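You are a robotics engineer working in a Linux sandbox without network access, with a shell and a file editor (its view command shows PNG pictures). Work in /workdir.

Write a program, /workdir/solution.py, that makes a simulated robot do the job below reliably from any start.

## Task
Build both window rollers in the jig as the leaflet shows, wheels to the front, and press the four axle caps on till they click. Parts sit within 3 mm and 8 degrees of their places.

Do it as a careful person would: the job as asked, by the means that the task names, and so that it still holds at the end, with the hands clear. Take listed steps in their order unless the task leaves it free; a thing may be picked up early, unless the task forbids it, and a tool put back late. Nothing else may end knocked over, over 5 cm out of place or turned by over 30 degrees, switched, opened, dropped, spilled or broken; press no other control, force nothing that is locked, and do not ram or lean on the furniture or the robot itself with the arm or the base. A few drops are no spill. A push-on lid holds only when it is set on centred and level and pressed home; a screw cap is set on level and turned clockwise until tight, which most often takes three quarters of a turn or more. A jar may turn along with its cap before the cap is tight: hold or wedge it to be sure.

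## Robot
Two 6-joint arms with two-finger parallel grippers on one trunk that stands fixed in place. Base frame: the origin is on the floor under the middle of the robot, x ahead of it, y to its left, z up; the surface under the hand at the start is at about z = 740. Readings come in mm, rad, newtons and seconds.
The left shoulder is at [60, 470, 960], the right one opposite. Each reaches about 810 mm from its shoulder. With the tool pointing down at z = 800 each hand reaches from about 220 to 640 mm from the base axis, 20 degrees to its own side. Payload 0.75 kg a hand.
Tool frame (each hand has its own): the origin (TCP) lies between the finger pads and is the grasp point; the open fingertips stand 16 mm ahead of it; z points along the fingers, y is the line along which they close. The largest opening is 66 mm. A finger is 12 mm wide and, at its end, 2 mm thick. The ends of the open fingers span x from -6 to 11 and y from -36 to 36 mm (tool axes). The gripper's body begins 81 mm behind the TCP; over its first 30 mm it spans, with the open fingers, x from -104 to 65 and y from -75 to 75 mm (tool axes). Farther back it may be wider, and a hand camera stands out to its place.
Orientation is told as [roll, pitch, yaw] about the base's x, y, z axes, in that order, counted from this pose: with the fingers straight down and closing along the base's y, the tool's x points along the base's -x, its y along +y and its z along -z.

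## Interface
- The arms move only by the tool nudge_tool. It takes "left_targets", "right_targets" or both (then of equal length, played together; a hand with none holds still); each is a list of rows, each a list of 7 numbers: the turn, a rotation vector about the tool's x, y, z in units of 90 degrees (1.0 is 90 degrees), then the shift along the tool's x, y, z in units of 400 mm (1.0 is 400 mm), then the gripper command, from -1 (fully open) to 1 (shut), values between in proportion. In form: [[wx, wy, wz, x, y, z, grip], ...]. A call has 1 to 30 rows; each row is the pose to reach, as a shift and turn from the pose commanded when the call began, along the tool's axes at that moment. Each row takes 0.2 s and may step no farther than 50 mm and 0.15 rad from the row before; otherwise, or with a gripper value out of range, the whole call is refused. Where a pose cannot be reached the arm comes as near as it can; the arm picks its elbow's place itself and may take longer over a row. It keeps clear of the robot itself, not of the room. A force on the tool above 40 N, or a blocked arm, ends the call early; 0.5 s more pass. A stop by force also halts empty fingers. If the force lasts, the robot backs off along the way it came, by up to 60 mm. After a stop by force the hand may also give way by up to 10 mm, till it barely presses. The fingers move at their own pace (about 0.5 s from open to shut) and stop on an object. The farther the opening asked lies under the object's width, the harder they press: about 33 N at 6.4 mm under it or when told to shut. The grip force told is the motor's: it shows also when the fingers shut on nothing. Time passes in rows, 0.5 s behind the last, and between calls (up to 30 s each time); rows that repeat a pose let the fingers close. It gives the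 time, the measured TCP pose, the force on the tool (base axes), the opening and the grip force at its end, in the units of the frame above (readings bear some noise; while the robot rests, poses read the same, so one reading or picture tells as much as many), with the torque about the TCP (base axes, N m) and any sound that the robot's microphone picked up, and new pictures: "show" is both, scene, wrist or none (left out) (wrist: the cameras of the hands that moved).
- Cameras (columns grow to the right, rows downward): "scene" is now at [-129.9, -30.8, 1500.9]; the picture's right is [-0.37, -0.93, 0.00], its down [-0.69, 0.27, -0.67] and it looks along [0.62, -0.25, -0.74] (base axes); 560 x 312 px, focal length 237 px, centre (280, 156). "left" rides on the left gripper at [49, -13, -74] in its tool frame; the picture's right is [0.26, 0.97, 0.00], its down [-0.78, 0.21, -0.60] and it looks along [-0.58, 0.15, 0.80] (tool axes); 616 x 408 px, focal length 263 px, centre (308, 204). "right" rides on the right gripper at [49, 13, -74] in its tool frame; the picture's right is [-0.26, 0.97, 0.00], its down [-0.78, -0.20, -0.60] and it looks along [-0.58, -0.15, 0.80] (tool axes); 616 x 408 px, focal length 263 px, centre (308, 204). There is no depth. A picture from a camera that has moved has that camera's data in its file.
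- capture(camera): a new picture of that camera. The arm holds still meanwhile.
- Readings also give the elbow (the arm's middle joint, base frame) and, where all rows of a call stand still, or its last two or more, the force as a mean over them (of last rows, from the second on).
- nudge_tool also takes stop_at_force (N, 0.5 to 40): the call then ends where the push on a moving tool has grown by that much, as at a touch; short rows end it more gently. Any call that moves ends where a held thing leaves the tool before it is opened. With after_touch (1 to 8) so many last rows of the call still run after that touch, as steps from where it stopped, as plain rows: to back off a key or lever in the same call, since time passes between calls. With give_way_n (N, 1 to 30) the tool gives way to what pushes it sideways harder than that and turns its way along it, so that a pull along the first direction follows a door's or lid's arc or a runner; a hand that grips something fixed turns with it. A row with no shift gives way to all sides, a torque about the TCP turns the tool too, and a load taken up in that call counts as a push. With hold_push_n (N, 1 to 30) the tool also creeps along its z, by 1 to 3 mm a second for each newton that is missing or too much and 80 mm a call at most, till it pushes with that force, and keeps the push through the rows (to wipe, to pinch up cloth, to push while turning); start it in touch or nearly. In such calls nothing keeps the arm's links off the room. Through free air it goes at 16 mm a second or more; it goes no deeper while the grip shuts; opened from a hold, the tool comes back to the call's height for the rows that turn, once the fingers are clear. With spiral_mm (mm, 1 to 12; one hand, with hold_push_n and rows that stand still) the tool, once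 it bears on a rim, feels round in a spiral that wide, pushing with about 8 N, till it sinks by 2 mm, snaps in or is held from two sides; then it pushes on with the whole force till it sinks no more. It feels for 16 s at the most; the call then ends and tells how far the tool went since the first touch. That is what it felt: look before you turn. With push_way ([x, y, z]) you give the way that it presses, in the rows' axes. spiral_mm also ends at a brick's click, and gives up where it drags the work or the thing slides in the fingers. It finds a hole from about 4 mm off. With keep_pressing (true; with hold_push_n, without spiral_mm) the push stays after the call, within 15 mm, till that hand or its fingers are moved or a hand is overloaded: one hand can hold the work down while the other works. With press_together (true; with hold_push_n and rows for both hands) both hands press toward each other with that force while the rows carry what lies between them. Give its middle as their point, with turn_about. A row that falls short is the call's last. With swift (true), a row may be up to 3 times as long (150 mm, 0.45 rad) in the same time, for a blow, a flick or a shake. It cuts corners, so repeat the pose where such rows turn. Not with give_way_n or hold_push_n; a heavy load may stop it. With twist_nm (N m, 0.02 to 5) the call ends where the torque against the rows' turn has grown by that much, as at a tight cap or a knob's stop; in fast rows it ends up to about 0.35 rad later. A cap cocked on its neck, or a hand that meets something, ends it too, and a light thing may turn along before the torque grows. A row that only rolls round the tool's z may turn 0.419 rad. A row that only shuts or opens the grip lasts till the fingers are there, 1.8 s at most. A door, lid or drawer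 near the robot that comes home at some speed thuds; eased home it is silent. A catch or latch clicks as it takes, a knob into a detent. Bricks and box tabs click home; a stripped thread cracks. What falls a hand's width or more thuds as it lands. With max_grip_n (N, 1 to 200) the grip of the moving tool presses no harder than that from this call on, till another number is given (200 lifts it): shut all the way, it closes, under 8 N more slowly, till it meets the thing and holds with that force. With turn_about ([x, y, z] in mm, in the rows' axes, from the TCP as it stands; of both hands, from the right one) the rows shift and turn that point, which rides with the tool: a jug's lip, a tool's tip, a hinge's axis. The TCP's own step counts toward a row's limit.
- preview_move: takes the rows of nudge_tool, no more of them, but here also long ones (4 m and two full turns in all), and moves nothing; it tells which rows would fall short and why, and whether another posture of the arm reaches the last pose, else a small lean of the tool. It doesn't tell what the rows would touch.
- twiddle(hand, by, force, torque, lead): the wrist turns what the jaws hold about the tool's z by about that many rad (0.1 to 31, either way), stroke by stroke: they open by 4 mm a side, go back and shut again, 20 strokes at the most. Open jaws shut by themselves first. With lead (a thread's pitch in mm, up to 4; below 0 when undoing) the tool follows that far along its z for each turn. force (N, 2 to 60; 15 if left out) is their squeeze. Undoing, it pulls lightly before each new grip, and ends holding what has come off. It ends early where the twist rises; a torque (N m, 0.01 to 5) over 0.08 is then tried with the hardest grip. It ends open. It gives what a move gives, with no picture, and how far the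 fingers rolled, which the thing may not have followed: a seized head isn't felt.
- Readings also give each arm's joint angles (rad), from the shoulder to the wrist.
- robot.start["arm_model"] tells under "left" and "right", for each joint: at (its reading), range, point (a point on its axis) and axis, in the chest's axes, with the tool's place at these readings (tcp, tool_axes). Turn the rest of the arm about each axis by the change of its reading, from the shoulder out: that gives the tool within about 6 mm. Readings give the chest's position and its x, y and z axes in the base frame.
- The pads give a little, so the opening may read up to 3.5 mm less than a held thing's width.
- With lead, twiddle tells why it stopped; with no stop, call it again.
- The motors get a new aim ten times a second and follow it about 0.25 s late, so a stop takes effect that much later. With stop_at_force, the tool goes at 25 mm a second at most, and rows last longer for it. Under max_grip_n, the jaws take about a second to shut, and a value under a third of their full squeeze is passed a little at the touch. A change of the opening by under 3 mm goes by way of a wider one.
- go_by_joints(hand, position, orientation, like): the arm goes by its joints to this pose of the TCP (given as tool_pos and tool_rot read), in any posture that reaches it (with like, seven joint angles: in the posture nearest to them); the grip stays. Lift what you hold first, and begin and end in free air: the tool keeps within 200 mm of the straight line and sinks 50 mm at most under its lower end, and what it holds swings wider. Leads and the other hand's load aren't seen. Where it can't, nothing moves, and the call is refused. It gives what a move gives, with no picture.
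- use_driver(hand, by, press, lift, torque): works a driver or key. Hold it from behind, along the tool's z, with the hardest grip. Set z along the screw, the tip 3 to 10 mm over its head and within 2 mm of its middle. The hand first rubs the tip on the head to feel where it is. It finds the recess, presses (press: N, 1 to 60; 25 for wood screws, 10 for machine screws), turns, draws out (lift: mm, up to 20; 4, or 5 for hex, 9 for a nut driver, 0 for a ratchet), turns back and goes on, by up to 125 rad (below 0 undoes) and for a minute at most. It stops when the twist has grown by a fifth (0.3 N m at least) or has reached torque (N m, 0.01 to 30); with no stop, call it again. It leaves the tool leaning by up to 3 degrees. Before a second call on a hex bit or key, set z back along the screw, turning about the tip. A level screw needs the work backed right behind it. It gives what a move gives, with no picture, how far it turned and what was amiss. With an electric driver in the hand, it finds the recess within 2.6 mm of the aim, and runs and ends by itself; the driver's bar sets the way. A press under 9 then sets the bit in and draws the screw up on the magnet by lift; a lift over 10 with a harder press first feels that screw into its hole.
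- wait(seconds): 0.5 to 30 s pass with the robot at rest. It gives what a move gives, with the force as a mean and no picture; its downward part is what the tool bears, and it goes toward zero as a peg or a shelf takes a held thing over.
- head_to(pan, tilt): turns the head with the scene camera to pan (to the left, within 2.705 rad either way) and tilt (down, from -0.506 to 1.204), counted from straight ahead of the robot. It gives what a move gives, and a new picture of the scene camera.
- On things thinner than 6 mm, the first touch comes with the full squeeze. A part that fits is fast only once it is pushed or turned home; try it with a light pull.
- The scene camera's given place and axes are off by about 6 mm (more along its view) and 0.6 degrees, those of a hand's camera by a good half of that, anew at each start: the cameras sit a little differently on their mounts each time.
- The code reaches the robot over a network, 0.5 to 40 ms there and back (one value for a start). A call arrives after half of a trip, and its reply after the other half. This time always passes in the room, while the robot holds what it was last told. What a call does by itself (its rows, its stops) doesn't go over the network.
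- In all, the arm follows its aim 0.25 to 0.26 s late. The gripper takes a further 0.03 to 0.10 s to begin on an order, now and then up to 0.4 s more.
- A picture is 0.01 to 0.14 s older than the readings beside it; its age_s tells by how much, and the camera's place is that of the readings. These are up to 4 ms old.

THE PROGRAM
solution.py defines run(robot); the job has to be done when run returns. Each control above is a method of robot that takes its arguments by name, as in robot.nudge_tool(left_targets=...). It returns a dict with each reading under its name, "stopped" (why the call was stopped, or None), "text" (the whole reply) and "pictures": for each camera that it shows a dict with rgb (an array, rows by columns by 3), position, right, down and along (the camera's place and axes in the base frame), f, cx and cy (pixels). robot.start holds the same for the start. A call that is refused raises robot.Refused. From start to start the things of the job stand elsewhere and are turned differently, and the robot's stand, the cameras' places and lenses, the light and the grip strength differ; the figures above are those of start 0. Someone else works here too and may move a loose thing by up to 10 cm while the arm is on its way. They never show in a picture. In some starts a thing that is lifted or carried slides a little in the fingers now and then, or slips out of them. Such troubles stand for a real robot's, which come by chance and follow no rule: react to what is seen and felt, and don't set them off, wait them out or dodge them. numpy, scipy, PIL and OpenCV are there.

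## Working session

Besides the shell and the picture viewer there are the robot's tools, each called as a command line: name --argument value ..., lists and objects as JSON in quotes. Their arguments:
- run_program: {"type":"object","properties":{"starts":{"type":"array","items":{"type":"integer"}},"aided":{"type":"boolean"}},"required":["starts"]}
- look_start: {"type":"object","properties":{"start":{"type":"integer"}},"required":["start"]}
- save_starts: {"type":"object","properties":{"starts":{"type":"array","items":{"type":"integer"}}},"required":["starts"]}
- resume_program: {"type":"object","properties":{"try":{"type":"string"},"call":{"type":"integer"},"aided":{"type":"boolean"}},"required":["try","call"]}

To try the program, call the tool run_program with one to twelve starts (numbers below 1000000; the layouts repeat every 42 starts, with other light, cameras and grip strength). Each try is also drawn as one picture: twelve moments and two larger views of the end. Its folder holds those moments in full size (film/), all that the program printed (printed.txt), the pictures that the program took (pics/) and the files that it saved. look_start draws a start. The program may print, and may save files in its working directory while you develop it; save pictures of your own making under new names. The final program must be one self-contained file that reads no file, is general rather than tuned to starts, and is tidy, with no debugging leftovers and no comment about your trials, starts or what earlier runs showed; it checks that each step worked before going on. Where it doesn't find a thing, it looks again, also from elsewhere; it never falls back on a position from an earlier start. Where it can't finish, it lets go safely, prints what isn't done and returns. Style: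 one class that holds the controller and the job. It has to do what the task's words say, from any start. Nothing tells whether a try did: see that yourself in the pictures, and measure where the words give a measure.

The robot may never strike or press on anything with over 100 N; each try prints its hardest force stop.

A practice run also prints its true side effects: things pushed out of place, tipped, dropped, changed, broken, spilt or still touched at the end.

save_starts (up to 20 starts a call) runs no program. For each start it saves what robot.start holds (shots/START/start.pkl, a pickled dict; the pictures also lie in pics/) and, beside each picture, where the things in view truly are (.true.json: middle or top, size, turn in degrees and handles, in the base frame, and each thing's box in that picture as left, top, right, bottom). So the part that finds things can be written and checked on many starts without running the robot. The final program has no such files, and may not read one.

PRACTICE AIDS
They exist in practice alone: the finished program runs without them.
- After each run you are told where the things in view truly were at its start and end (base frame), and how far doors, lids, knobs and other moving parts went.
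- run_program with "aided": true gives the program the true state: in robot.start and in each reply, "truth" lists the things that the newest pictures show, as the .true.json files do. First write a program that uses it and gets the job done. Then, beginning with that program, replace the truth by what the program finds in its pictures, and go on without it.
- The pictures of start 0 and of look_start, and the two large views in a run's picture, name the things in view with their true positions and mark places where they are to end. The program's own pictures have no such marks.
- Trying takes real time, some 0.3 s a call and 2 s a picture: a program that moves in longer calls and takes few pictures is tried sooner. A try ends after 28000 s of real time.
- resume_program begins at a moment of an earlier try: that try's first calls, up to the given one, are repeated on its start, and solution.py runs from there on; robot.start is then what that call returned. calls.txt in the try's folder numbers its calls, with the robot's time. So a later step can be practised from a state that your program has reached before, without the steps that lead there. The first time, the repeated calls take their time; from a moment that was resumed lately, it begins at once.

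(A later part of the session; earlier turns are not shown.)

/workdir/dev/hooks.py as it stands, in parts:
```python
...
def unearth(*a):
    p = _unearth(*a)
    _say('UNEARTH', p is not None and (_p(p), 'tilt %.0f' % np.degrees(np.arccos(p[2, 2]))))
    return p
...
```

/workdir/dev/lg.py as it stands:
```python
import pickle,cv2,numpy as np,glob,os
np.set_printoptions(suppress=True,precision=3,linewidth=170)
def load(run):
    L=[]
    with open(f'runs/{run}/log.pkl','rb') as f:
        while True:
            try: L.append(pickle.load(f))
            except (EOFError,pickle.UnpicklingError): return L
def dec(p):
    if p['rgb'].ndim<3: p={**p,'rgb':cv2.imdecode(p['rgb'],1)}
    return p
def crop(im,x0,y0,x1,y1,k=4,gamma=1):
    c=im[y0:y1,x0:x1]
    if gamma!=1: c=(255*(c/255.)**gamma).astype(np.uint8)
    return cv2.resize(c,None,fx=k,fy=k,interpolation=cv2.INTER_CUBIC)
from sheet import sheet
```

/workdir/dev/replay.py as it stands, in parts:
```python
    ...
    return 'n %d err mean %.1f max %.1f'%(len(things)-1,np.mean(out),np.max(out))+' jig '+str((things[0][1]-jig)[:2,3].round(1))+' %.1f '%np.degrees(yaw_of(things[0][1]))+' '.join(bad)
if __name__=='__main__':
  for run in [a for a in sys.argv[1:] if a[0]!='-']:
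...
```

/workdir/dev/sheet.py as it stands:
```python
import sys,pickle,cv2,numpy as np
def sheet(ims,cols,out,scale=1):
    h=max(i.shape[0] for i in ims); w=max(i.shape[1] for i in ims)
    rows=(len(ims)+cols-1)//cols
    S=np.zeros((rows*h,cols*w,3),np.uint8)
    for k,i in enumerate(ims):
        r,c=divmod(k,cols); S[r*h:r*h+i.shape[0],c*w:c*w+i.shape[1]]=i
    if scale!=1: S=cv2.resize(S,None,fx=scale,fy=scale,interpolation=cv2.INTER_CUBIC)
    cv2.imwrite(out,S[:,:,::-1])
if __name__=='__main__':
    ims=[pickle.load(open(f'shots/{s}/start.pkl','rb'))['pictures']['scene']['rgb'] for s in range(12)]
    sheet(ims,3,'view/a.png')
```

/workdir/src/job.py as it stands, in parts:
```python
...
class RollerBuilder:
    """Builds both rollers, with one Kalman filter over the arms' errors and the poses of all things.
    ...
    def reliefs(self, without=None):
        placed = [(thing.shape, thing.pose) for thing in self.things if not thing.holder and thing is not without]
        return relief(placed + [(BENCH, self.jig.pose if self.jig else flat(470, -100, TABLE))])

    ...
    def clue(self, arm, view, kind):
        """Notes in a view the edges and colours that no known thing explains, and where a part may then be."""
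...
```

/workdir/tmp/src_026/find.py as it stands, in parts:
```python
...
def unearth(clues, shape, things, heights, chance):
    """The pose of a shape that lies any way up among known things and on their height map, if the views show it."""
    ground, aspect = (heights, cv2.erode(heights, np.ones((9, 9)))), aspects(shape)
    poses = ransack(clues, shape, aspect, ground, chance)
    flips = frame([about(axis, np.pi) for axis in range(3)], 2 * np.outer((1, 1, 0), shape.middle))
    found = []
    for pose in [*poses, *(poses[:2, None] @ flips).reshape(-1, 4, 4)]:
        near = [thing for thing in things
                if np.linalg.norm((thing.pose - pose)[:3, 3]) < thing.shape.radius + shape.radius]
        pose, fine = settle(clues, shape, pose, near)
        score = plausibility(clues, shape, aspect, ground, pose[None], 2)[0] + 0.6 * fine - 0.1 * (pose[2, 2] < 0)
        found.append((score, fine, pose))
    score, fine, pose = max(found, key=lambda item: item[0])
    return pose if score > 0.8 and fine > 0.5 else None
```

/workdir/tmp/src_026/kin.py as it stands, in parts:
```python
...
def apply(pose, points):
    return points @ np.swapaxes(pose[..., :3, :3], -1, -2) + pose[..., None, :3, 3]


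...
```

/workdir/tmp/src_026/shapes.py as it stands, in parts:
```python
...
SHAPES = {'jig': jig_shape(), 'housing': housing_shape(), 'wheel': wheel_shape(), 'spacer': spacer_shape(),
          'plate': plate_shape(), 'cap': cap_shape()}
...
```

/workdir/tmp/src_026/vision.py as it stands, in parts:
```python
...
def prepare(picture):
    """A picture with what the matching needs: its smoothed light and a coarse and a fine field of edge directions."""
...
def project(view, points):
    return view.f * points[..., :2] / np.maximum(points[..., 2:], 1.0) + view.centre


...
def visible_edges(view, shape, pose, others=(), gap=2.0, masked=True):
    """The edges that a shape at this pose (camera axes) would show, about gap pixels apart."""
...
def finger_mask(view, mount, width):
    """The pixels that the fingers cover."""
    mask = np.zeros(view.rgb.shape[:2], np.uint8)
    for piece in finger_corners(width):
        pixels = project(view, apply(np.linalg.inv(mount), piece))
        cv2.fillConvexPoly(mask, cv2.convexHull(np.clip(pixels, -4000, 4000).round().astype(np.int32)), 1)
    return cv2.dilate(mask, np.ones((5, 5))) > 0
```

run_program --starts '[359,360,361,362,363,364,365,366]'

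```text
start 359: the program ran to its end; ended at 487 s after 237 calls; force stops 0; side effects: none; picture: runs/029_start359/film.png
truly, at the start (base frame, mm): roller housing middle [473.0, 252.0, 753.0], turned -89.0 degrees; red spacer middle [274.0, -152.0, 745.0], turned 145.0 degrees; gold cover plate middle [465.0, -148.0, 749.0], turned -93.0 degrees; nylon wheel middle [331.0, 150.0, 745.0], turned 22.0 degrees; nylon wheel middle [383.0, 208.0, 745.0], turned 112.0 degrees; roller housing middle [366.0, 50.0, 753.0], turned -93.0 degrees; red spacer middle [281.0, 68.0, 745.0], turned 13.0 degrees; gold cover plate middle [268.0, -52.0, 749.0], turned 95.0 degrees; nylon wheel middle [376.0, 339.0, 745.0], turned 128.0 degrees; nylon wheel middle [358.0, 263.0, 745.0], turned 94.0 degrees; black axle cap middle [400.0, -103.0, 746.0], turned 129.0 degrees; black axle cap middle [382.0, -66.0, 746.0], turned 177.0 degrees; black axle cap middle [323.0, -124.0, 746.0], turned 66.0 degrees; black axle cap middle [275.0, -200.0, 746.0], turned 110.0 degrees; clear filter housing middle [440.0, 405.0, 802.0], turned 90.0 degrees; clear filter housing middle [515.0, 473.0, 802.0], turned 90.0 degrees
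truly, at the end (base frame, mm): roller housing middle [518.0, 46.0, 769.0], turned -90.0 degrees; gold cover plate middle [451.0, 45.0, 780.0], turned -90.0 degrees; nylon wheel middle [331.0, 150.0, 745.0], turned 22.0 degrees; nylon wheel middle [383.0, 208.0, 745.0], turned 112.0 degrees; roller housing middle [451.0, 45.0, 769.0], turned -90.0 degrees; gold cover plate middle [518.0, 47.0, 780.0], turned -89.0 degrees; nylon wheel middle [376.0, 339.0, 745.0], turned 128.0 degrees; nylon wheel middle [358.0, 263.0, 745.0], turned 94.0 degrees; black axle cap middle [382.0, -66.0, 746.0], turned 177.0 degrees; black axle cap middle [323.0, -124.0, 746.0], turned 66.0 degrees; clear filter housing middle [388.0, 490.0, 802.0], turned 90.0 degrees; swan neck spout middle [300.0, 477.0, 810.0], turned -90.0 degrees; clear filter housing middle [440.0, 405.0, 802.0], turned 90.0 degrees; clear filter housing middle [515.0, 473.0, 802.0], turned 90.0 degrees; grey inlet elbow middle [313.0, 617.0, 755.0], turned -75.0 degrees; red flow knob middle [386.0, 600.0, 750.0], turned -90.0 degrees
truly, parts that move: light switch rocker turns from -7 (shut) to 7 (open) degrees: 7 at the start, 7 to 7 on the way, 7 at the end
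housing left 0
That did not work: the spacer slipped out (test)
spacer left 0
plate left 0
test over

start 360: the program ran to its end; ended at 2628 s after 1088 calls; force stops 0; side effects: wr block0 on the floor; picture: runs/029_start360/film.png
truly, at the start (base frame, mm): roller housing middle [511.0, 250.0, 753.0], turned -91.0 degrees; gold cover plate middle [545.0, -153.0, 749.0], turned -82.0 degrees; nylon wheel middle [390.0, 264.0, 745.0], turned 89.0 degrees; nylon wheel middle [363.0, 197.0, 745.0], turned 101.0 degrees; roller housing middle [439.0, 209.0, 753.0], turned -91.0 degrees; gold cover plate middle [351.0, -33.0, 749.0], turned 139.0 degrees; nylon wheel middle [379.0, 312.0, 745.0], turned -96.0 degrees; nylon wheel middle [277.0, 146.0, 745.0], turned 80.0 degrees; black axle cap middle [446.0, -133.0, 746.0], turned 67.0 degrees; black axle cap middle [430.0, -190.0, 746.0], turned -53.0 degrees; black axle cap middle [281.0, -111.0, 746.0], turned 70.0 degrees; black axle cap middle [345.0, -143.0, 746.0], turned -107.0 degrees; clear filter housing middle [440.0, 404.0, 802.0], turned 90.0 degrees; clear filter housing middle [388.0, 489.0, 802.0], turned 90.0 degrees; clear filter housing middle [515.0, 472.0, 802.0], turned 90.0 degrees; swan neck spout middle [300.0, 477.0, 810.0], turned -90.0 degrees
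truly, at the end (base frame, mm): roller housing middle [519.0, 45.0, 769.0], turned -90.0 degrees; gold cover plate middle [519.0, 46.0, 780.0], turned -90.0 degrees; nylon wheel middle [390.0, 264.0, 745.0], turned 89.0 degrees; nylon wheel middle [363.0, 197.0, 745.0], turned 101.0 degrees; roller housing middle [451.0, 46.0, 769.0], turned -90.0 degrees; gold cover plate middle [451.0, 45.0, 780.0], turned -90.0 degrees; nylon wheel middle [379.0, 312.0, 745.0], turned -96.0 degrees; nylon wheel middle [277.0, 146.0, 745.0], turned 80.0 degrees; black axle cap middle [446.0, -133.0, 746.0], turned 67.0 degrees; black axle cap middle [430.0, -191.0, 746.0], turned -53.0 degrees; black axle cap middle [281.0, -111.0, 746.0], turned 70.0 degrees; black axle cap middle [345.0, -143.0, 746.0], turned -107.0 degrees; clear filter housing middle [388.0, 489.0, 802.0], turned 90.0 degrees; swan neck spout middle [300.0, 477.0, 810.0], turned -90.0 degrees; clear filter housing middle [440.0, 404.0, 802.0], turned 90.0 degrees; clear filter housing middle [515.0, 472.0, 802.0], turned 90.0 degrees
truly, parts that move: light switch rocker turns from -7 (shut) to 7 (open) degrees: 7 at the start, 7 to 7 on the way, 7 at the end
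That did not work: the housing slipped out (test)
That did not work: a housing is not where it was seen
That did not work: the housing is not in the fingers
housing left 0
That did not work: a spacer is not where it was seen
That did not work: no spacer was found
That did not work: no spacer was found
That did not work: no spacer was found
That did not work: a spacer is not where it was seen
That did not work: a spacer is not where it was seen
That did not work: a spacer is not where it was seen
That did not work: a spacer is not where it was seen
That did not work: a spacer is not where it was seen
That did not work: a spacer is not where it was seen
spacer left 1
That did not work: the plate slipped out (test)
plate left 0
test over

start 361: the program ran to its end; ended at 909 s after 409 calls; force stops 0; side effects: none; picture: runs/029_start361/film.png
truly, at the start (base frame, mm): roller housing middle [580.0, 131.0, 753.0], turned -86.0 degrees; red spacer middle [355.0, -16.0, 745.0], turned -47.0 degrees; gold cover plate middle [583.0, -217.0, 749.0], turned -93.0 degrees; nylon wheel middle [419.0, 201.0, 745.0], turned 119.0 degrees; nylon wheel middle [338.0, 42.0, 745.0], turned 110.0 degrees; roller housing middle [475.0, 178.0, 753.0], turned -92.0 degrees; red spacer middle [438.0, -132.0, 745.0], turned 84.0 degrees; gold cover plate middle [497.0, -259.0, 749.0], turned -93.0 degrees; nylon wheel middle [412.0, 257.0, 745.0], turned 108.0 degrees; nylon wheel middle [416.0, 116.0, 745.0], turned -8.0 degrees; black axle cap middle [364.0, -110.0, 746.0], turned 93.0 degrees; black axle cap middle [411.0, -302.0, 746.0], turned 38.0 degrees; black axle cap middle [411.0, -181.0, 746.0], turned 94.0 degrees; black axle cap middle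 [330.0, -121.0, 746.0], turned -10.0 degrees; clear filter housing middle [490.0, 305.0, 802.0], turned 90.0 degrees; swan neck spout middle [350.0, 377.0, 810.0], turned -90.0 degrees
truly, at the end (base frame, mm): roller housing middle [501.0, -54.0, 769.0], turned -90.0 degrees; red spacer middle [566.0, -55.0, 765.0], turned 89.0 degrees; gold cover plate middle [570.0, -54.0, 780.0], turned -90.0 degrees; nylon wheel middle [419.0, 201.0, 745.0], turned 119.0 degrees; nylon wheel middle [338.0, 42.0, 745.0], turned 110.0 degrees; roller housing middle [569.0, -55.0, 769.0], turned -90.0 degrees; gold cover plate middle [502.0, -53.0, 780.0], turned -90.0 degrees; nylon wheel middle [412.0, 257.0, 745.0], turned 108.0 degrees; nylon wheel middle [416.0, 116.0, 745.0], turned -8.0 degrees; black axle cap middle [364.0, -110.0, 746.0], turned 93.0 degrees; black axle cap middle [411.0, -181.0, 746.0], turned 94.0 degrees; black axle cap middle [330.0, -121.0, 746.0], turned -10.0 degrees; swan neck spout middle [350.0, 377.0, 810.0], turned -90.0 degrees; clear filter housing middle [438.0, 390.0, 802.0], turned 90.0 degrees; grey inlet elbow middle [363.0, 517.0, 755.0], turned -75.0 degrees; red flow knob middle [436.0, 500.0, 750.0], turned -90.0 degrees
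That did not work: the housing slipped out (test)
housing left 0
That did not work: the spacer slipped out (test)
spacer left 0
That did not work: a plate is not where it was seen
plate left 0
test over

start 362: the program ran to its end; ended at 3181 s after 972 calls; force stops 0; side effects: none; picture: runs/029_start362/film.png
truly, at the start (base frame, mm): roller housing middle [590.0, 55.0, 753.0], turned -86.0 degrees; red spacer middle [398.0, -176.0, 745.0], turned -92.0 degrees; gold cover plate middle [545.0, -312.0, 749.0], turned -68.0 degrees; nylon wheel middle [351.0, -1.0, 745.0], turned 50.0 degrees; nylon wheel middle [528.0, 98.0, 745.0], turned 90.0 degrees; roller housing middle [608.0, 171.0, 753.0], turned 155.0 degrees; red spacer middle [466.0, 84.0, 745.0], turned 40.0 degrees; gold cover plate middle [317.0, -319.0, 749.0], turned -100.0 degrees; nylon wheel middle [445.0, 147.0, 745.0], turned 71.0 degrees; nylon wheel middle [339.0, -66.0, 745.0], turned 104.0 degrees; black axle cap middle [358.0, -203.0, 746.0], turned 84.0 degrees; black axle cap middle [431.0, -308.0, 746.0], turned 64.0 degrees; black axle cap middle [473.0, -228.0, 746.0], turned 55.0 degrees; black axle cap middle [404.0, -359.0, 746.0], turned 128.0 degrees; clear filter housing middle [490.0, 254.0, 802.0], turned 90.0 degrees; swan neck spout middle [350.0, 327.0, 810.0], turned -90.0 degrees
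truly, at the end (base frame, mm): roller housing middle [501.0, -105.0, 769.0], turned -90.0 degrees; gold cover plate middle [501.0, -104.0, 780.0], turned -90.0 degrees; nylon wheel middle [351.0, -1.0, 745.0], turned 50.0 degrees; nylon wheel middle [528.0, 98.0, 745.0], turned 90.0 degrees; roller housing middle [391.0, 10.0, 755.0], turned -97.0 degrees; red spacer middle [466.0, 84.0, 745.0], turned 40.0 degrees; gold cover plate middle [317.0, -319.0, 749.0], turned -100.0 degrees; nylon wheel middle [445.0, 147.0, 745.0], turned 71.0 degrees; nylon wheel middle [339.0, -66.0, 745.0], turned 104.0 degrees; swan neck spout middle [350.0, 327.0, 810.0], turned -90.0 degrees; grey inlet elbow middle [363.0, 467.0, 755.0], turned -75.0 degrees; clear filter housing middle [438.0, 339.0, 802.0], turned 90.0 degrees; red flow knob middle [436.0, 449.0, 750.0], turned -90.0 degrees; orange sealing ring middle [361.0, 580.0, 743.0], turned 90.0 degrees; clear filter housing middle [490.0, 254.0, 802.0], turned 90.0 degrees; water filter base middle [545.0, 510.0, 767.0], turned -90.0 degrees
That did not work: the housing slipped out (test)
That did not work: no housing was found
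That did not work: no housing was found
That did not work: a housing is not where it was seen
That did not work: no housing was found
That did not work: no way to take a housing
That did not work: no housing was found
That did not work: no housing was found
That did not work: no housing was found
That did not work: no housing was found
housing left 1
That did not work: the spacer slipped out (test)
spacer left 0
plate left 0
test over

start 363: the program ran to its end; ended at 811 s after 373 calls; force stops 0; side effects: none; picture: runs/029_start363/film.png
truly, at the start (base frame, mm): roller housing middle [470.0, 24.0, 753.0], turned -141.0 degrees; red spacer middle [441.0, -116.0, 745.0], turned 71.0 degrees; gold cover plate middle [630.0, -245.0, 749.0], turned -93.0 degrees; nylon wheel middle [451.0, 199.0, 745.0], turned 89.0 degrees; nylon wheel middle [598.0, 120.0, 745.0], turned -59.0 degrees; roller housing middle [544.0, 167.0, 753.0], turned 88.0 degrees; red spacer middle [392.0, -140.0, 745.0], turned -73.0 degrees; gold cover plate middle [548.0, -212.0, 749.0], turned -126.0 degrees; nylon wheel middle [451.0, 278.0, 745.0], turned -43.0 degrees; nylon wheel middle [378.0, 96.0, 745.0], turned 111.0 degrees; black axle cap middle [447.0, -225.0, 746.0], turned 97.0 degrees; black axle cap middle [439.0, -311.0, 746.0], turned 65.0 degrees; black axle cap middle [448.0, -192.0, 746.0], turned 85.0 degrees; black axle cap middle [468.0, -266.0, 746.0], turned 87.0 degrees; clear filter housing middle [540.0, 304.0, 802.0], turned 90.0 degrees; swan neck spout middle [400.0, 377.0, 810.0], turned -90.0 degrees
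truly, at the end (base frame, mm): roller housing middle [551.0, -54.0, 769.0], turned -90.0 degrees; red spacer middle [616.0, -54.0, 765.0], turned 90.0 degrees; gold cover plate middle [551.0, -54.0, 780.0], turned -89.0 degrees; nylon wheel middle [451.0, 199.0, 745.0], turned 89.0 degrees; nylon wheel middle [598.0, 120.0, 745.0], turned -59.0 degrees; roller housing middle [620.0, -54.0, 769.0], turned -90.0 degrees; red spacer middle [547.0, -54.0, 765.0], turned 90.0 degrees; gold cover plate middle [620.0, -53.0, 780.0], turned -90.0 degrees; nylon wheel middle [451.0, 278.0, 745.0], turned -43.0 degrees; nylon wheel middle [378.0, 96.0, 745.0], turned 111.0 degrees; black axle cap middle [447.0, -225.0, 746.0], turned 97.0 degrees; black axle cap middle [439.0, -311.0, 746.0], turned 65.0 degrees; black axle cap middle [448.0, -192.0, 746.0], turned 85.0 degrees; black axle cap middle [468.0, -266.0, 746.0], turned 87.0 degrees; swan neck spout middle [400.0, 377.0, 810.0], turned -90.0 degrees; clear filter housing middle [488.0, 389.0, 802.0], turned 90.0 degrees
That did not work: the housing slipped out (test)
housing left 0
That did not work: the spacer slipped out (test)
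spacer left 0
plate left 0
test over

start 364: the program ran to its end; ended at 819 s after 383 calls; force stops 0; side effects: none; picture: runs/029_start364/film.png
truly, at the start (base frame, mm): roller housing middle [683.0, 237.0, 753.0], turned 150.0 degrees; red spacer middle [468.0, -304.0, 745.0], turned 7.0 degrees; gold cover plate middle [637.0, -250.0, 749.0], turned -106.0 degrees; nylon wheel middle [560.0, 116.0, 745.0], turned 52.0 degrees; nylon wheel middle [482.0, 99.0, 745.0], turned 85.0 degrees; roller housing middle [438.0, 12.0, 753.0], turned 33.0 degrees; red spacer middle [464.0, -125.0, 745.0], turned 98.0 degrees; gold cover plate middle [573.0, -264.0, 749.0], turned -93.0 degrees; nylon wheel middle [435.0, 180.0, 745.0], turned 65.0 degrees; nylon wheel middle [523.0, 174.0, 745.0], turned -43.0 degrees; black axle cap middle [562.0, -169.0, 746.0], turned 76.0 degrees; black axle cap middle [489.0, -197.0, 746.0], turned 86.0 degrees; black axle cap middle [394.0, -100.0, 746.0], turned 65.0 degrees; black axle cap middle [418.0, -273.0, 746.0], turned -5.0 degrees; swan neck spout middle [400.0, 377.0, 810.0], turned -90.0 degrees; clear filter housing middle [540.0, 304.0, 802.0], turned 90.0 degrees
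truly, at the end (base frame, mm): roller housing middle [619.0, -55.0, 769.0], turned -90.0 degrees; gold cover plate middle [619.0, -55.0, 780.0], turned -89.0 degrees; nylon wheel middle [560.0, 116.0, 745.0], turned 52.0 degrees; nylon wheel middle [482.0, 99.0, 745.0], turned 85.0 degrees; roller housing middle [551.0, -54.0, 769.0], turned -90.0 degrees; red spacer middle [616.0, -55.0, 765.0], turned 90.0 degrees; gold cover plate middle [552.0, -54.0, 780.0], turned -91.0 degrees; nylon wheel middle [435.0, 180.0, 745.0], turned 65.0 degrees; nylon wheel middle [523.0, 174.0, 745.0], turned -43.0 degrees; black axle cap middle [489.0, -197.0, 746.0], turned 86.0 degrees; black axle cap middle [394.0, -100.0, 746.0], turned 65.0 degrees; black axle cap middle [418.0, -273.0, 746.0], turned -5.0 degrees; swan neck spout middle [400.0, 377.0, 810.0], turned -90.0 degrees; clear filter housing middle [488.0, 389.0, 802.0], turned 90.0 degrees; grey inlet elbow middle [413.0, 517.0, 755.0], turned -75.0 degrees; red flow knob middle [486.0, 499.0, 750.0], turned -90.0 degrees
That did not work: the housing slipped out (test)
housing left 0
That did not work: the spacer slipped out (test)
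spacer left 0
plate left 0
test over

start 365: the program ran to its end; ended at 1076 s after 532 calls; force stops 0; side effects: none; picture: runs/029_start365/film.png
truly, at the start (base frame, mm): roller housing middle [522.0, 57.0, 753.0], turned 3.0 degrees; red spacer middle [368.0, 73.0, 745.0], turned -168.0 degrees; gold cover plate middle [576.0, -271.0, 749.0], turned -78.0 degrees; nylon wheel middle [455.0, 238.0, 745.0], turned 99.0 degrees; nylon wheel middle [446.0, 155.0, 745.0], turned 101.0 degrees; roller housing middle [555.0, 181.0, 753.0], turned 88.0 degrees; red spacer middle [361.0, -105.0, 745.0], turned 138.0 degrees; gold cover plate middle [481.0, -278.0, 749.0], turned 103.0 degrees; nylon wheel middle [365.0, 231.0, 745.0], turned 175.0 degrees; nylon wheel middle [391.0, 120.0, 745.0], turned 91.0 degrees; black axle cap middle [429.0, -162.0, 746.0], turned 81.0 degrees; black axle cap middle [423.0, -207.0, 746.0], turned 95.0 degrees; black axle cap middle [405.0, -118.0, 746.0], turned 98.0 degrees; black axle cap middle [367.0, -321.0, 746.0], turned 74.0 degrees; roller leaflet middle [695.0, -70.0, 883.0], turned -89.0 degrees; clear filter housing middle [490.0, 305.0, 802.0], turned 90.0 degrees
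truly, at the end (base frame, mm): roller housing middle [501.0, -54.0, 769.0], turned -90.0 degrees; gold cover plate middle [570.0, -53.0, 780.0], turned -90.0 degrees; nylon wheel middle [455.0, 238.0, 745.0], turned 99.0 degrees; nylon wheel middle [446.0, 155.0, 745.0], turned 101.0 degrees; roller housing middle [570.0, -54.0, 769.0], turned -90.0 degrees; red spacer middle [498.0, -54.0, 765.0], turned 90.0 degrees; gold cover plate middle [501.0, -54.0, 780.0], turned -90.0 degrees; nylon wheel middle [365.0, 231.0, 745.0], turned 175.0 degrees; nylon wheel middle [391.0, 120.0, 745.0], turned 91.0 degrees; swan neck spout middle [350.0, 377.0, 810.0], turned -90.0 degrees; clear filter housing middle [438.0, 390.0, 802.0], turned 90.0 degrees; grey inlet elbow middle [363.0, 517.0, 755.0], turned -75.0 degrees; red flow knob middle [436.0, 500.0, 750.0], turned -90.0 degrees; clear filter housing middle [490.0, 305.0, 802.0], turned 90.0 degrees; orange sealing ring middle [361.0, 631.0, 743.0], turned 90.0 degrees; clear filter housing middle [565.0, 373.0, 802.0], turned 90.0 degrees
That did not work: the housing slipped out (test)
That did not work: the right arm was stopped: stopped in row 1 (right hand): the held thing left the tool; the commanded pose is now the measured one
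housing left 0
That did not work: the spacer slipped out (test)
spacer left 0
That did not work: the plate slipped out (test)
That did not work: a plate is not where it was seen
That did not work: the right arm was stopped: stopped in row 8 (right hand): the held thing left the tool; the commanded pose is now the measured one
plate left 0
test over

start 366: the program ran to its end; ended at 857 s after 409 calls; force stops 0; side effects: none; picture: runs/029_start366/film.png
truly, at the start (base frame, mm): roller housing middle [347.0, 369.0, 753.0], turned -49.0 degrees; red spacer middle [331.0, 20.0, 745.0], turned 125.0 degrees; gold cover plate middle [471.0, -161.0, 749.0], turned -128.0 degrees; nylon wheel middle [469.0, 334.0, 745.0], turned -122.0 degrees; nylon wheel middle [406.0, 232.0, 745.0], turned 82.0 degrees; roller housing middle [515.0, 220.0, 753.0], turned -131.0 degrees; red spacer middle [261.0, 15.0, 745.0], turned -50.0 degrees; gold cover plate middle [344.0, 123.0, 749.0], turned 44.0 degrees; nylon wheel middle [328.0, 283.0, 745.0], turned 93.0 degrees; nylon wheel middle [309.0, 214.0, 745.0], turned 67.0 degrees; black axle cap middle [397.0, -121.0, 746.0], turned 52.0 degrees; black axle cap middle [387.0, -169.0, 746.0], turned 98.0 degrees; black axle cap middle [350.0, -138.0, 746.0], turned 123.0 degrees; black axle cap middle [307.0, -39.0, 746.0], turned 90.0 degrees; clear filter housing middle [440.0, 405.0, 802.0], turned 90.0 degrees; clear filter housing middle [388.0, 490.0, 802.0], turned 90.0 degrees
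truly, at the end (base frame, mm): roller housing middle [451.0, 45.0, 769.0], turned -90.0 degrees; gold cover plate middle [520.0, 47.0, 780.0], turned -90.0 degrees; nylon wheel middle [469.0, 334.0, 745.0], turned -122.0 degrees; nylon wheel middle [406.0, 232.0, 745.0], turned 82.0 degrees; roller housing middle [519.0, 46.0, 769.0], turned -90.0 degrees; red spacer middle [516.0, 46.0, 765.0], turned 90.0 degrees; gold cover plate middle [451.0, 45.0, 780.0], turned -91.0 degrees; nylon wheel middle [328.0, 283.0, 745.0], turned 93.0 degrees; nylon wheel middle [309.0, 214.0, 745.0], turned 67.0 degrees; black axle cap middle [397.0, -121.0, 746.0], turned 52.0 degrees; black axle cap middle [387.0, -169.0, 746.0], turned 98.0 degrees; black axle cap middle [350.0, -138.0, 746.0], turned 123.0 degrees; black axle cap middle [307.0, -39.0, 746.0], turned 90.0 degrees; clear filter housing middle [388.0, 490.0, 802.0], turned 90.0 degrees; swan neck spout middle [300.0, 477.0, 810.0], turned -90.0 degrees; clear filter housing middle [440.0, 405.0, 802.0], turned 90.0 degrees
truly, parts that move: light switch rocker turns from -7 (shut) to 7 (open) degrees: 7 at the start, 7 to 7 on the way, 7 at the end
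housing left 0
That did not work: the spacer slipped out (test)
That did not work: a spacer is not where it was seen
That did not work: a spacer is not where it was seen
That did not work: a spacer is not where it was seen
That did not work: a spacer is not where it was seen
spacer left 0
That did not work: the plate slipped out (test)
plate left 0
test over
```

```bash
cd /workdir; grep -H 'DROP\|UNEARTH\|CRASH' runs/029_start*/trace.txt | grep -v 'UNEARTH False' | cut -c15-150; grep 'thing\|PLAN\|MISHAP\|TEXT\|ADD' runs/029_start360/trace.txt | head -70 | cut -c1-190
```

```text
359/trace.txt:  66 DROP none
359/trace.txt:  97 DROP spacer 90 [354.6  90.2 825.3  61.5] tip 87.2547616098002
359/trace.txt: 173 DROP none
360/trace.txt:  42 DROP housing -90 [348.9  55.1 861.3 -60. ] tip 106.89365714884252
360/trace.txt: 149   UNEARTH (array([ 287.6,   38.7,  758.8, -138.7]), 'tilt 148')
360/trace.txt: 687   UNEARTH (array([451.4,  39.5, 760.7,  90.3]), 'tilt 7')
360/trace.txt: 724   UNEARTH (array([451.7,  39.4, 761. ,  89. ]), 'tilt 5')
360/trace.txt: 773   UNEARTH (array([452.5,  39.4, 760.9,  90.3]), 'tilt 2')
360/trace.txt: 822   UNEARTH (array([452.8,  39.4, 760.2, -90.3]), 'tilt 2')
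360/trace.txt: 871   UNEARTH (array([451.7,  39.5, 760.2,  90. ]), 'tilt 7')
360/trace.txt: 908   UNEARTH (array([451.9,  39.8, 761.8, -90.3]), 'tilt 6')
360/trace.txt: 930 DROP plate 110 [413.8 -92.  858.8  -1. ] tip 118.92024398197918
360/trace.txt: 967   UNEARTH (array([416.3, -83.9, 754.5,   0.7]), 'tilt 122')
361/trace.txt:  45 DROP housing -90 [554.9 111.6 762.8  90.1] tip 28.958897158155537
361/trace.txt:  83   UNEARTH (array([554.8, 110.9, 754.1,  90.1]), 'tilt 89')
361/trace.txt: 236 DROP spacer 90 [ 524.3   84.4  755.6 -150. ] tip 14.062124764402029
361/trace.txt: 289   UNEARTH (array([518.3,  80. , 751.7,  29.4]), 'tilt 89')
361/trace.txt: 353 DROP none
362/trace.txt:  92 DROP housing 90 [407.7  -0.2 809.7 -89.4] tip 61.52488890275879
362/trace.txt: 481   UNEARTH (array([400.5,   9.7, 752. , -96.9]), 'tilt 91')
362/trace.txt: 896 DROP spacer 90 [ 428.6 -113.3  833.4   30.6] tip 92.11673566645857
362/trace.txt: 949 DROP none
363/trace.txt:  45 DROP housing -90 [450.3 -44.7 781.2 -29.5] tip 50.371548238058494
363/trace.txt:  85   UNEARTH (array([454.6, -41.7, 754.7, -31.5]), 'tilt 90')
363/trace.txt: 207 DROP spacer 90 [ 598.8  -83.7  838.4 -169.7] tip 97.66202079669563
363/trace.txt: 243   UNEARTH (array([ 599.1, -119.9,  754.7, -169.6]), 'tilt 3')
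363/trace.txt: 312 DROP none
364/trace.txt:  49 DROP housing -90 [457.6  -9.5 764.2  89.9] tip 29.417711570718097
364/trace.txt:  89   UNEARTH (array([458.6, -12.7, 755.3,  89.7]), 'tilt 89')
364/trace.txt: 237 DROP spacer -90 [480.7 -70.8 771.8  -0.4] tip 29.73376255276696
364/trace.txt: 318 DROP none
365/trace.txt:  43 DROP housing -90 [411.6 -42.3 782.4  90.5] tip 50.288718873280004
365/trace.txt: 246 DROP spacer -90 [542.  -20.2 778.7  95.2] tip 37.25959178116648
365/trace.txt: 286   UNEARTH (array([534. , -21.7, 767.2, -83.3]), 'tilt 82')
365/trace.txt: 352 DROP plate -110 [ 468.7 -252.7  880.5   60.7] tip 136.13597583867386
365/trace.txt: 398   UNEARTH (array([ 508.8, -259.2,  750.6,   55.7]), 'tilt 139')
366/trace.txt:  40 DROP none
366/trace.txt: 139 DROP spacer 90 [374.7  57.  801.6 151.3] tip 63.145054551317344
366/trace.txt: 260   UNEARTH (array([379.6,  65.8, 748.6, 150.2]), 'tilt 89')
366/trace.txt: 332 DROP plate 110 [345.5  85.3 886.4 151.1] tip 147.1080913067325
  26  thing housing [515.  251.7 740.  -90.7]
  26  thing wheel [366.6 197.9 740.1  -0.3]
  26  thing wheel [382.4 313.7 740.   -0.5]
  26  thing wheel [394.2 265.1 740.1  -0.6]
  26  thing spacer [281.6 259.  739.9 105. ]
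  26  thing plate [354.9 -33.1 739.9 138.9]
  26  thing cap [ 348.4 -143.6  740.    -0.8]
  26  thing cap [ 449.7 -133.2  740.    -0.8]
  26  thing cap [ 284.7 -111.4  740.    -0.8]
  26  thing housing [443.3 210.9 739.9 -91.1]
  26  thing wheel [281.  147.4 740.   -0.1]
  26  thing spacer [279.7  77.  740.  168.7]
  26  thing plate [ 549.4 -154.   740.   -82.6]
  26  thing cap [ 434.3 -191.   740.     0. ]
  26  thing jig [489.6  45.9 740.    0.1]
  26 PLAN housing left grip w4 az0 lean5 cost 0.9 [515.  251.7 740.  -90.7] -> [455.6  45.8 756.  -89.9] seat clock 69.0 cpu 28
  42 TEXT heard: thud, thud
  86    ADD housing [292.7  47.  740.   39. ] 0.57
  86 PLAN housing left grip w4 az0 lean25 cost 1.2 [442.7 209.8 739.8 -91.3] -> [455.   45.7 756.1 -89.9] seat clock 241.4 cpu 100
 111 PLAN housing left grip w6 az80 lean15 cost 1.4 [292.8  47.  740.   39. ] -> [523.   45.7 756.  -89.9] seat clock 290.8 cpu 110
 114   MISHAP confirm a housing is not where it was seen
 149 PLAN housing right grip w6 az90 lean105 cost 12.1 [ 287.6   38.7  758.8 -138.7] -> [ 353.6 -179.6  754.1  180. ] HOP clock 392.1 cpu 156
 161  MISHAP pick the housing is not in the fingers
 165 PLAN housing right grip w6 az90 lean105 cost 12.3 [ 288.    38.2  759.7 -141.3] -> [ 353.9 -179.5  754.1  180. ] HOP clock 439.2 cpu 161
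 187 PLAN housing right grip w6 az100 lean36 cost 1.5 [ 353.  -178.6  740.  -179.7] -> [523.6  39.4 755.9 -90.2] seat clock 482.4 cpu 167
 310 PLAN spacer left grip w21 az0 lean15 cost 0.2 [283.4 252.9 739.8 104.8] -> [453.   39.  767.1 -90.3] seat clock 795.0 cpu 281
 321   ADD spacer [288.5 255.4 740.   14.9] 0.98
 335 PLAN spacer left grip w25 az90 lean15 cost 0.0 [288.5 255.4 740.   14.9] -> [520.9  39.4 767.  -90.4] seat clock 843.0 cpu 285
 338   MISHAP confirm a spacer is not where it was seen
 687 PLAN spacer left grip w25 az90 lean33 cost 1.3 [451.4  39.5 760.7  90.3] -> [521.   39.2 766.9 -90.3] seat clock 1722.9 cpu 651
 689   MISHAP confirm a spacer is not where it was seen
 724 PLAN spacer left grip w25 az90 lean25 cost 2.0 [451.7  39.4 761.   89. ] -> [521.   39.2 766.9 -90.3] seat clock 1806.8 cpu 674
 726   MISHAP confirm a spacer is not where it was seen
 773 PLAN spacer left grip w25 az90 lean15 cost 2.7 [452.5  39.4 760.9  90.3] -> [521.   39.2 766.9 -90.3] seat clock 1920.1 cpu 710
 775   MISHAP confirm a spacer is not where it was seen
 822 PLAN spacer left grip w25 az90 lean39 cost 3.3 [452.8  39.4 760.2 -90.3] -> [521.   39.2 766.9 -90.3] seat clock 2034.1 cpu 749
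 824   MISHAP confirm a spacer is not where it was seen
 871 PLAN spacer left grip w25 az90 lean15 cost 4.1 [451.7  39.5 760.2  90. ] -> [521.   39.2 766.9 -90.3] seat clock 2156.8 cpu 795
 873   MISHAP confirm a spacer is not where it was seen
 908 PLAN spacer left grip w25 az90 lean43 cost 4.5 [451.9  39.8 761.8 -90.3] -> [521.   39.2 766.9 -90.3] seat clock 2244.1 cpu 818
 910   MISHAP confirm a spacer is not where it was seen
 913 PLAN plate right grip w3 az180 lean25 cost 0.9 [355.1 -39.  739.8 138.6] -> [456.3  38.8 770.4 -90.3] seat clock 2258.5 cpu 820
 967 PLAN plate right grip w2 az75 lean90 cost 5.0 [416.3 -83.9 754.5   0.7] -> [384.4  -5.3 762.3 -90.4] HOP clock 2378.3 cpu 849
 991 PLAN plate left grip w3 az0 lean15 cost 0.4 [385.4  -4.  740.  -97. ] -> [454.7  39.6 770.4 -90.1] seat clock 2429.8 cpu 854
1031 PLAN plate right grip w24 az90 lean25 cost 2.6 [ 548.1 -158.4  739.7  -82.4] -> [383.   25.3 739.8 -90.1] HOP clock 2506.1 cpu 868
1054 PLAN plate left grip w3 az0 lean15 cost 0.5 [384.5  26.3 740.  -90.6] -> [522.3  40.2 770.3 -90. ] seat clock 2554.6 cpu 873
```

View /workdir/runs/029_start360/film.png

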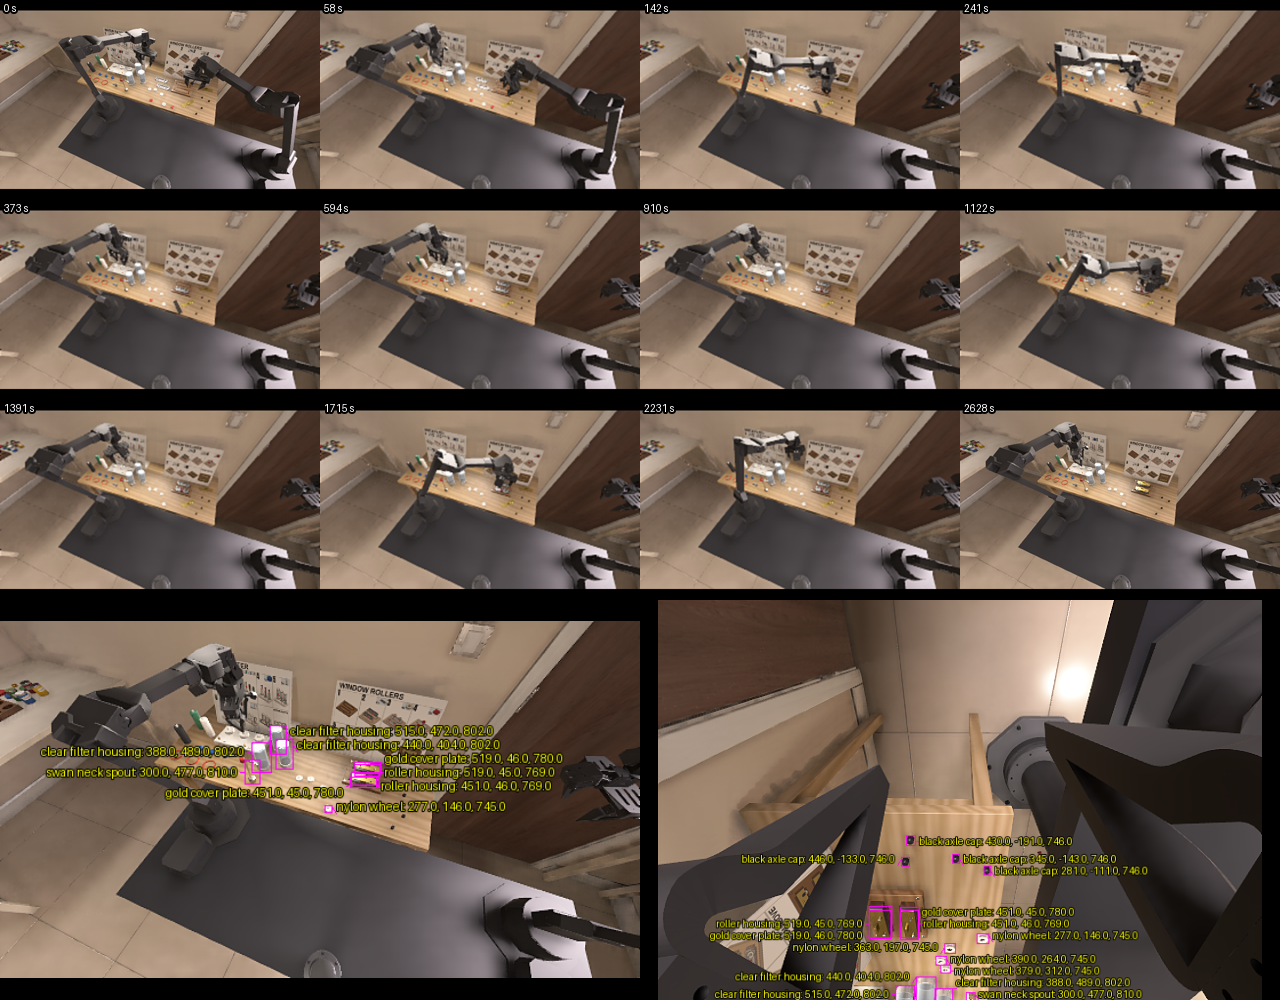

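```bash
cd /workdir && grep 'HUNT\|UNEARTH\|PLAN\|MISHAP\|ADD\|DROP' runs/029_start362/trace.txt | head -40 | cut -c1-150; cat dev/hunt.py | head -60; cat dev/ps.py
```

```text
  27 PLAN housing left grip w6 az60 lean36 cost 2.8 [588.6  55.6 740.  -86.1] -> [ 500.7 -105.3  756.   -89.8] seat clock 74.3 cpu 32
  71 PLAN housing left grip w6 az-100 lean27 cost 5.3 [606.3 172.9 740.  154.9] -> [399.3 -89.  740.   90.2] HOP clock 168.0 cpu 46
  92 DROP housing 90 [407.7  -0.2 809.7 -89.4] tip 61.52488890275879
 126  HUNT housing [386.48  -3.75 755.  ] cpu 74
 132   UNEARTH False
 132  HUNT housing [374.19 -43.31 739.98] cpu 92
 138   UNEARTH False
 138  HUNT housing [474.19 -43.31 739.98] cpu 110
 144   UNEARTH False
 144  HUNT housing [ 454.19 -103.31  739.98] cpu 133
 150   UNEARTH False
 150  HUNT housing [ 374.19 -143.31  739.98] cpu 153
 156   UNEARTH False
 156  HUNT housing [484.19 106.69 739.98] cpu 166
 163   UNEARTH False
 163  HUNT housing [364.19 146.69 739.98] cpu 186
 169   UNEARTH False
 169  HUNT housing [ 534.19 -103.31  754.98] cpu 208
 176   UNEARTH False
 176  HUNT housing [ 374.19 -283.31  739.98] cpu 226
 182   UNEARTH False
 182  HUNT housing [624.19 186.69 739.98] cpu 243
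 189   UNEARTH False
 189  HUNT housing [ 524.19 -283.31  739.98] cpu 256
 196   UNEARTH False
 225  HUNT housing [386.48  -3.75 755.  ] cpu 291
 231   UNEARTH False
 231  HUNT housing [374.66 -42.12 740.01] cpu 306
 237   UNEARTH False
 237  HUNT housing [474.66 -42.12 740.01] cpu 320
 243   UNEARTH False
 243  HUNT housing [ 454.66 -102.12  740.01] cpu 333
 249   UNEARTH False
 249  HUNT housing [ 374.66 -142.12  740.01] cpu 344
 255   UNEARTH False
 255  HUNT housing [484.66 107.88 740.01] cpu 354
 262   UNEARTH False
 262  HUNT housing [364.66 147.88 740.01] cpu 371
 268   UNEARTH False
 268  HUNT housing [ 534.66 -102.12  755.01] cpu 389
import sys,time; sys.path.insert(0,'dev')
from lg import *
exec(''.join(open(f'src/{n}.py').read() for n in ('kin','shapes','vision','find','plan','job')))
D=pickle.load(open('tmp/drops.pkl','rb'))
sel=[a for a in sys.argv[1:] if not a.startswith('-')]; ims=[]
for i,d in enumerate(D):
    if str(i) not in sel and d['kind'] not in sel: continue
    B=RollerBuilder(SimpleNamespace(start={})); arm=B.arms[0]; clues=[]; t0=time.process_time(); t=d['truth']
    look=d['views'][-1][1]
    B.things=[SimpleNamespace(kind=k,shape=SHAPES[k],pose=p,holder=None,seat=s) for k,h,p,s in look['things']]
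    B.jig=[x for x in B.things if x.kind=='jig'][0]; off=np.r_[B.jig.pose[:2,3]-d['jig'],0]
    c=np.array(t['centre'])+off if t else np.zeros(3)
    B.things=[x for x in B.things if x.seat or x.kind!=d['kind'] or np.linalg.norm(x.pose[:2,3]-c[:2])>20]
    B.things=[x for x in B.things if x.kind!=d["kind"] or np.linalg.norm(x.pose[:2,3]-c[:2])>8]
    for pic,lk,_ in d['views']:
        v=prepare(dec(pic)); v.back=lk['back']; v.mask=finger_mask(v,lk['mount'],lk['width']); clues.append(B.clue(arm,v,d['kind']))
    sh=SHAPES[d['kind']]
    sc,fine,p=unearth(clues,sh,B.things,np.random.default_rng(1)); poses=[p]
    p=poses[0]; m=apply(p,np.array([[0,0,sh.height/2]]))[0]
    ok=np.linalg.norm(m-c)<9 and min(abs(a-t.get("tilt",0)) for a in [np.degrees(np.arccos(p[2,2]))]+[np.degrees(np.arccos(-p[2,2]))]*(d["kind"] in ("wheel","spacer")))<16
    if ok: print(i,"ok %.2f %.2f"%(sc,fine),end="; ")
    else: print("\n",i,d['kind'],'sc %.2f fine %.2f'%(sc,fine),'tilt %.0f'%np.degrees(np.arccos(p[2,2])),'true',t and t.get('tilt',0),'err',(m-c).round(),'cpu %.0f'%(time.process_time()-t0))
    for v in clues[:2]:
        ctr=project(v,apply(v.back,m[None]))[0]; r=int(max(40,sh.radius*1.6))
        im=(255*(v.rgb/255.)**.7).astype(np.uint8); z=100/r
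        M=np.array([[z,0,100-z*ctr[0]],[0,z,100-z*ctr[1]]]); im=cv2.warpAffine(im,M,(200,200),flags=cv2.INTER_CUBIC)
        e=visible_edges(v,sh,v.back@p,gap=2/z); u=(e.pixels*z+M[:,2]).round().astype(int); u=u[((u>=0)&(u<200)).all(1)]; im[u[:,1],u[:,0]]=(0,255,0)
        cv2.putText(im,str(i),(4,14),0,.5,(0,255,255)); ims.append(im)
while len(ims)%6: ims.append(0*ims[0])
cv2.imwrite('view/v%s.png'%sel[0][:1],np.vstack([np.hstack(ims[i:i+6]) for i in range(0,len(ims),6)])[...,::-1])
if '-t' in sys.argv:
    rows=[]
    for v in clues[:2]:
        im=(255*(v.rgb/255.)**.7).astype(np.uint8); e=visible_edges(v,sh,v.back@p,gap=1); u=e.pixels.round().astype(int); im[u[:,1],u[:,0]]=(0,255,0)
        g=np.stack([v.tint*255,np.abs(v.novel[2])*255,np.sqrt(v.odds/v.odds.max())*255],-1).clip(0,255).astype(np.uint8)
        rows.append(np.hstack([im,g]))
    cv2.imwrite('view/v.png',np.vstack(rows)[...,::-1])
"""ps.py RUN a b [step]: contact sheet of the saved pictures"""
import cv2,glob,numpy as np,sys
fs=[f for f in sorted(glob.glob('runs/%s/pics/*.png'%sys.argv[1])) if int(sys.argv[2])<=int(f.split('/')[-1].split('_')[0])<=int(sys.argv[3]) and 'scene' not in f]
fs=fs[::int(sys.argv[4]) if len(sys.argv)>4 else 1][:20]
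ims=[cv2.putText(cv2.resize(cv2.imread(f),(370,245),interpolation=cv2.INTER_AREA),f.split('/')[-1][:-4],(5,20),0,0.6,(0,255,255),2) for f in fs]
ims+=[0*ims[0]]*(-len(ims)%4)
cv2.imwrite('view/v.png',np.vstack([np.hstack(ims[i:i+4]) for i in range(0,len(ims),4)]))
```

```bash
cd /workdir && python3 dev/ps.py 029_start362 126 138
```

```text
(no output)
```

View /workdir/view/v.png

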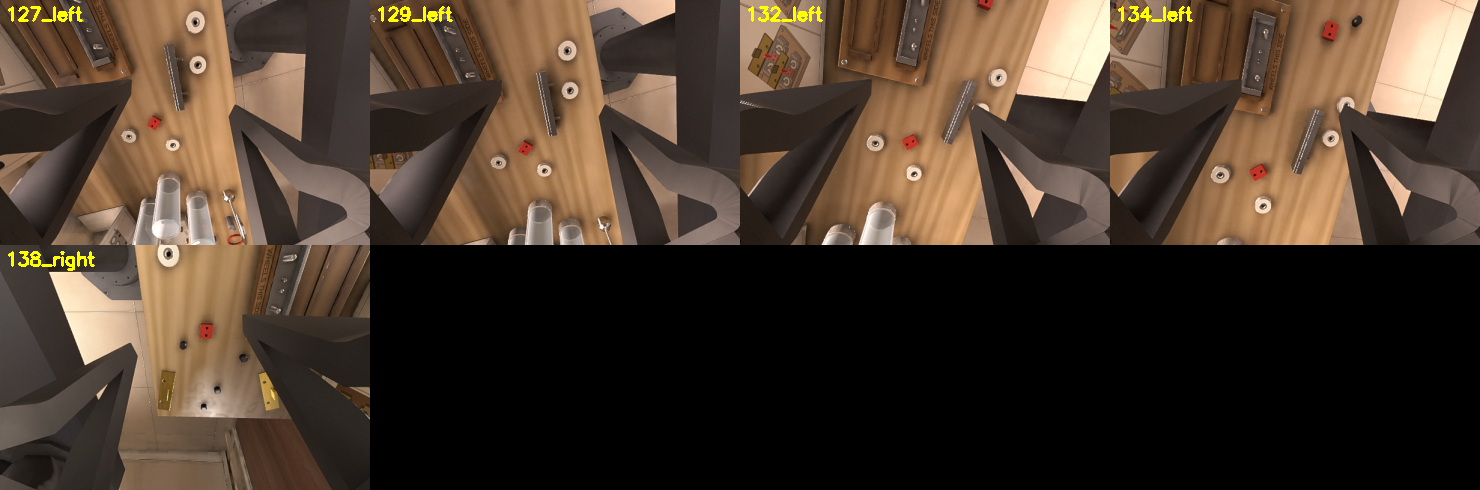

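```bash
cd /workdir && cat dev/lg.py | head -40; cat > dev/hunt2.py <<'EOF'
"""hunt2.py RUN kind n1 n2 n3: rerun unearth on the looks logged at these call numbers"""
import sys,time,pickle,cv2,numpy as np
src=''.join(open(f'src/{n}.py').read() for n in ('kin','shapes','vision','find','plan','job'))
src=src.replace("    score, fine, pose = max(found, key=lambda item: item[0])\n","    FOUND[:]=found; score, fine, pose = max(found, key=lambda item: item[0])\n")
FOUND=[]; exec(src)
def load(run):
    f=open(f'runs/{run}/log.pkl','rb'); pic={}; out=[]
    while True:
        try: n,k,o=pickle.load(f)
        except EOFError: return out
        if o.get('pictures'): pic.update(o['pictures'])
        if n=='look': out.append((o,pic[o['hand']]))
def clues_of(L,kind,ns):
    sel=[[x for x in L if x[0]['n']==n][-1] for n in ns]
    B=RollerBuilder(SimpleNamespace(start={})); arm=B.arms[0]
    B.things=[SimpleNamespace(kind=k,shape=SHAPES[k],pose=p,holder=None,seat=s) for k,h,p,s in sel[-1][0]['things']]
    B.jig=[x for x in B.things if x.kind=='jig'][0]; clues=[]
    for lk,pic in sel:
        v=prepare({**pic,'rgb':cv2.imdecode(pic['rgb'],1)}); v.back=lk['back']; v.mask=finger_mask(v,lk['mount'],lk['width']); clues.append(B.clue(arm,v,kind))
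    return B,clues
if __name__=='__main__':
    L=load(sys.argv[1]); kind=sys.argv[2]; B,clues=clues_of(L,kind,list(map(int,sys.argv[3:]))); sh=SHAPES[kind]
    print(unearth(clues,sh,B.things,B.reliefs().close,np.random.default_rng(1)) is not None)
    FOUND.sort(key=lambda f:-f[0])
    for s,f,p in FOUND[:6]: print('%.2f %.2f'%(s,f),p[:3,3].round(),'tilt %.0f'%np.degrees(np.arccos(p[2,2])),'y up %.2f'%p[2,1],'z',p[:3,2].round(2))
    p=FOUND[0][2]; ims=[]
    for v in clues:
        ctr=project(v,apply(v.back@p,sh.middle[None]))[0]; r=int(max(40,sh.radius*1.6)); im=(255*(v.rgb/255.)**.7).astype(np.uint8); z=200/r
        M=np.array([[z,0,200-z*ctr[0]],[0,z,200-z*ctr[1]]]); im=cv2.warpAffine(im,M,(400,400),flags=cv2.INTER_CUBIC)
        e=visible_edges(v,sh,v.back@p,gap=3/z); u=(e.pixels*z+M[:,2]).round().astype(int); u=u[((u>=0)&(u<400)).all(1)]; im[u[:,1],u[:,0]]=(0,255,0); ims.append(im)
    cv2.imwrite('view/v.png',np.hstack(ims)[...,::-1])
EOF
awk '$1>=126 && $1<=138' runs/029_start362/trace.txt | grep 'look' | cut -c1-80; python3 dev/hunt2.py 029_start362 housing 128 130 132
```

```text
import pickle,cv2,numpy as np,glob,os
np.set_printoptions(suppress=True,precision=3,linewidth=170)
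def load(run):
    L=[]
    with open(f'runs/{run}/log.pkl','rb') as f:
        while True:
            try: L.append(pickle.load(f))
            except (EOFError,pickle.UnpicklingError): return L
def dec(p):
    if p['rgb'].ndim<3: p={**p,'rgb':cv2.imdecode(p['rgb'],1)}
    return p
def crop(im,x0,y0,x1,y1,k=4,gamma=1):
    c=im[y0:y1,x0:x1]
    if gamma!=1: c=(255*(c/255.)**gamma).astype(np.uint8)
    return cv2.resize(c,None,fx=k,fy=k,interpolation=cv2.INTER_CUBIC)
from sheet import sheet
 126  look r n 14
 128   look r ho=0.76/0.5/1 ji=0.82/0.3/1 n 14
 130   look r ho=0.76/0.4/1 n 14
 132   look r n 14
 134   look r ji=0.70/0.4/3 n 14
 136   look r n 14
 138   look r n 14
False
0.71 0.60 [387.  11. 764.] tilt 162 y up -0.22 z [ 0.24  0.2  -0.95]
0.67 0.45 [388.  11. 756.] tilt 7 y up 0.09 z [-0.1  -0.08  0.99]
0.60 0.45 [389.   9. 750.] tilt 5 y up 0.08 z [-0.08  0.02  1.  ]
0.57 0.32 [389.  10. 756.] tilt 22 y up -0.35 z [-0.34  0.18  0.92]
0.57 0.40 [388.  10. 751.] tilt 4 y up -0.01 z [0.02 0.07 1.  ]
0.56 0.35 [387.   9. 743.] tilt 14 y up -0.23 z [-0.22  0.08  0.97]
```

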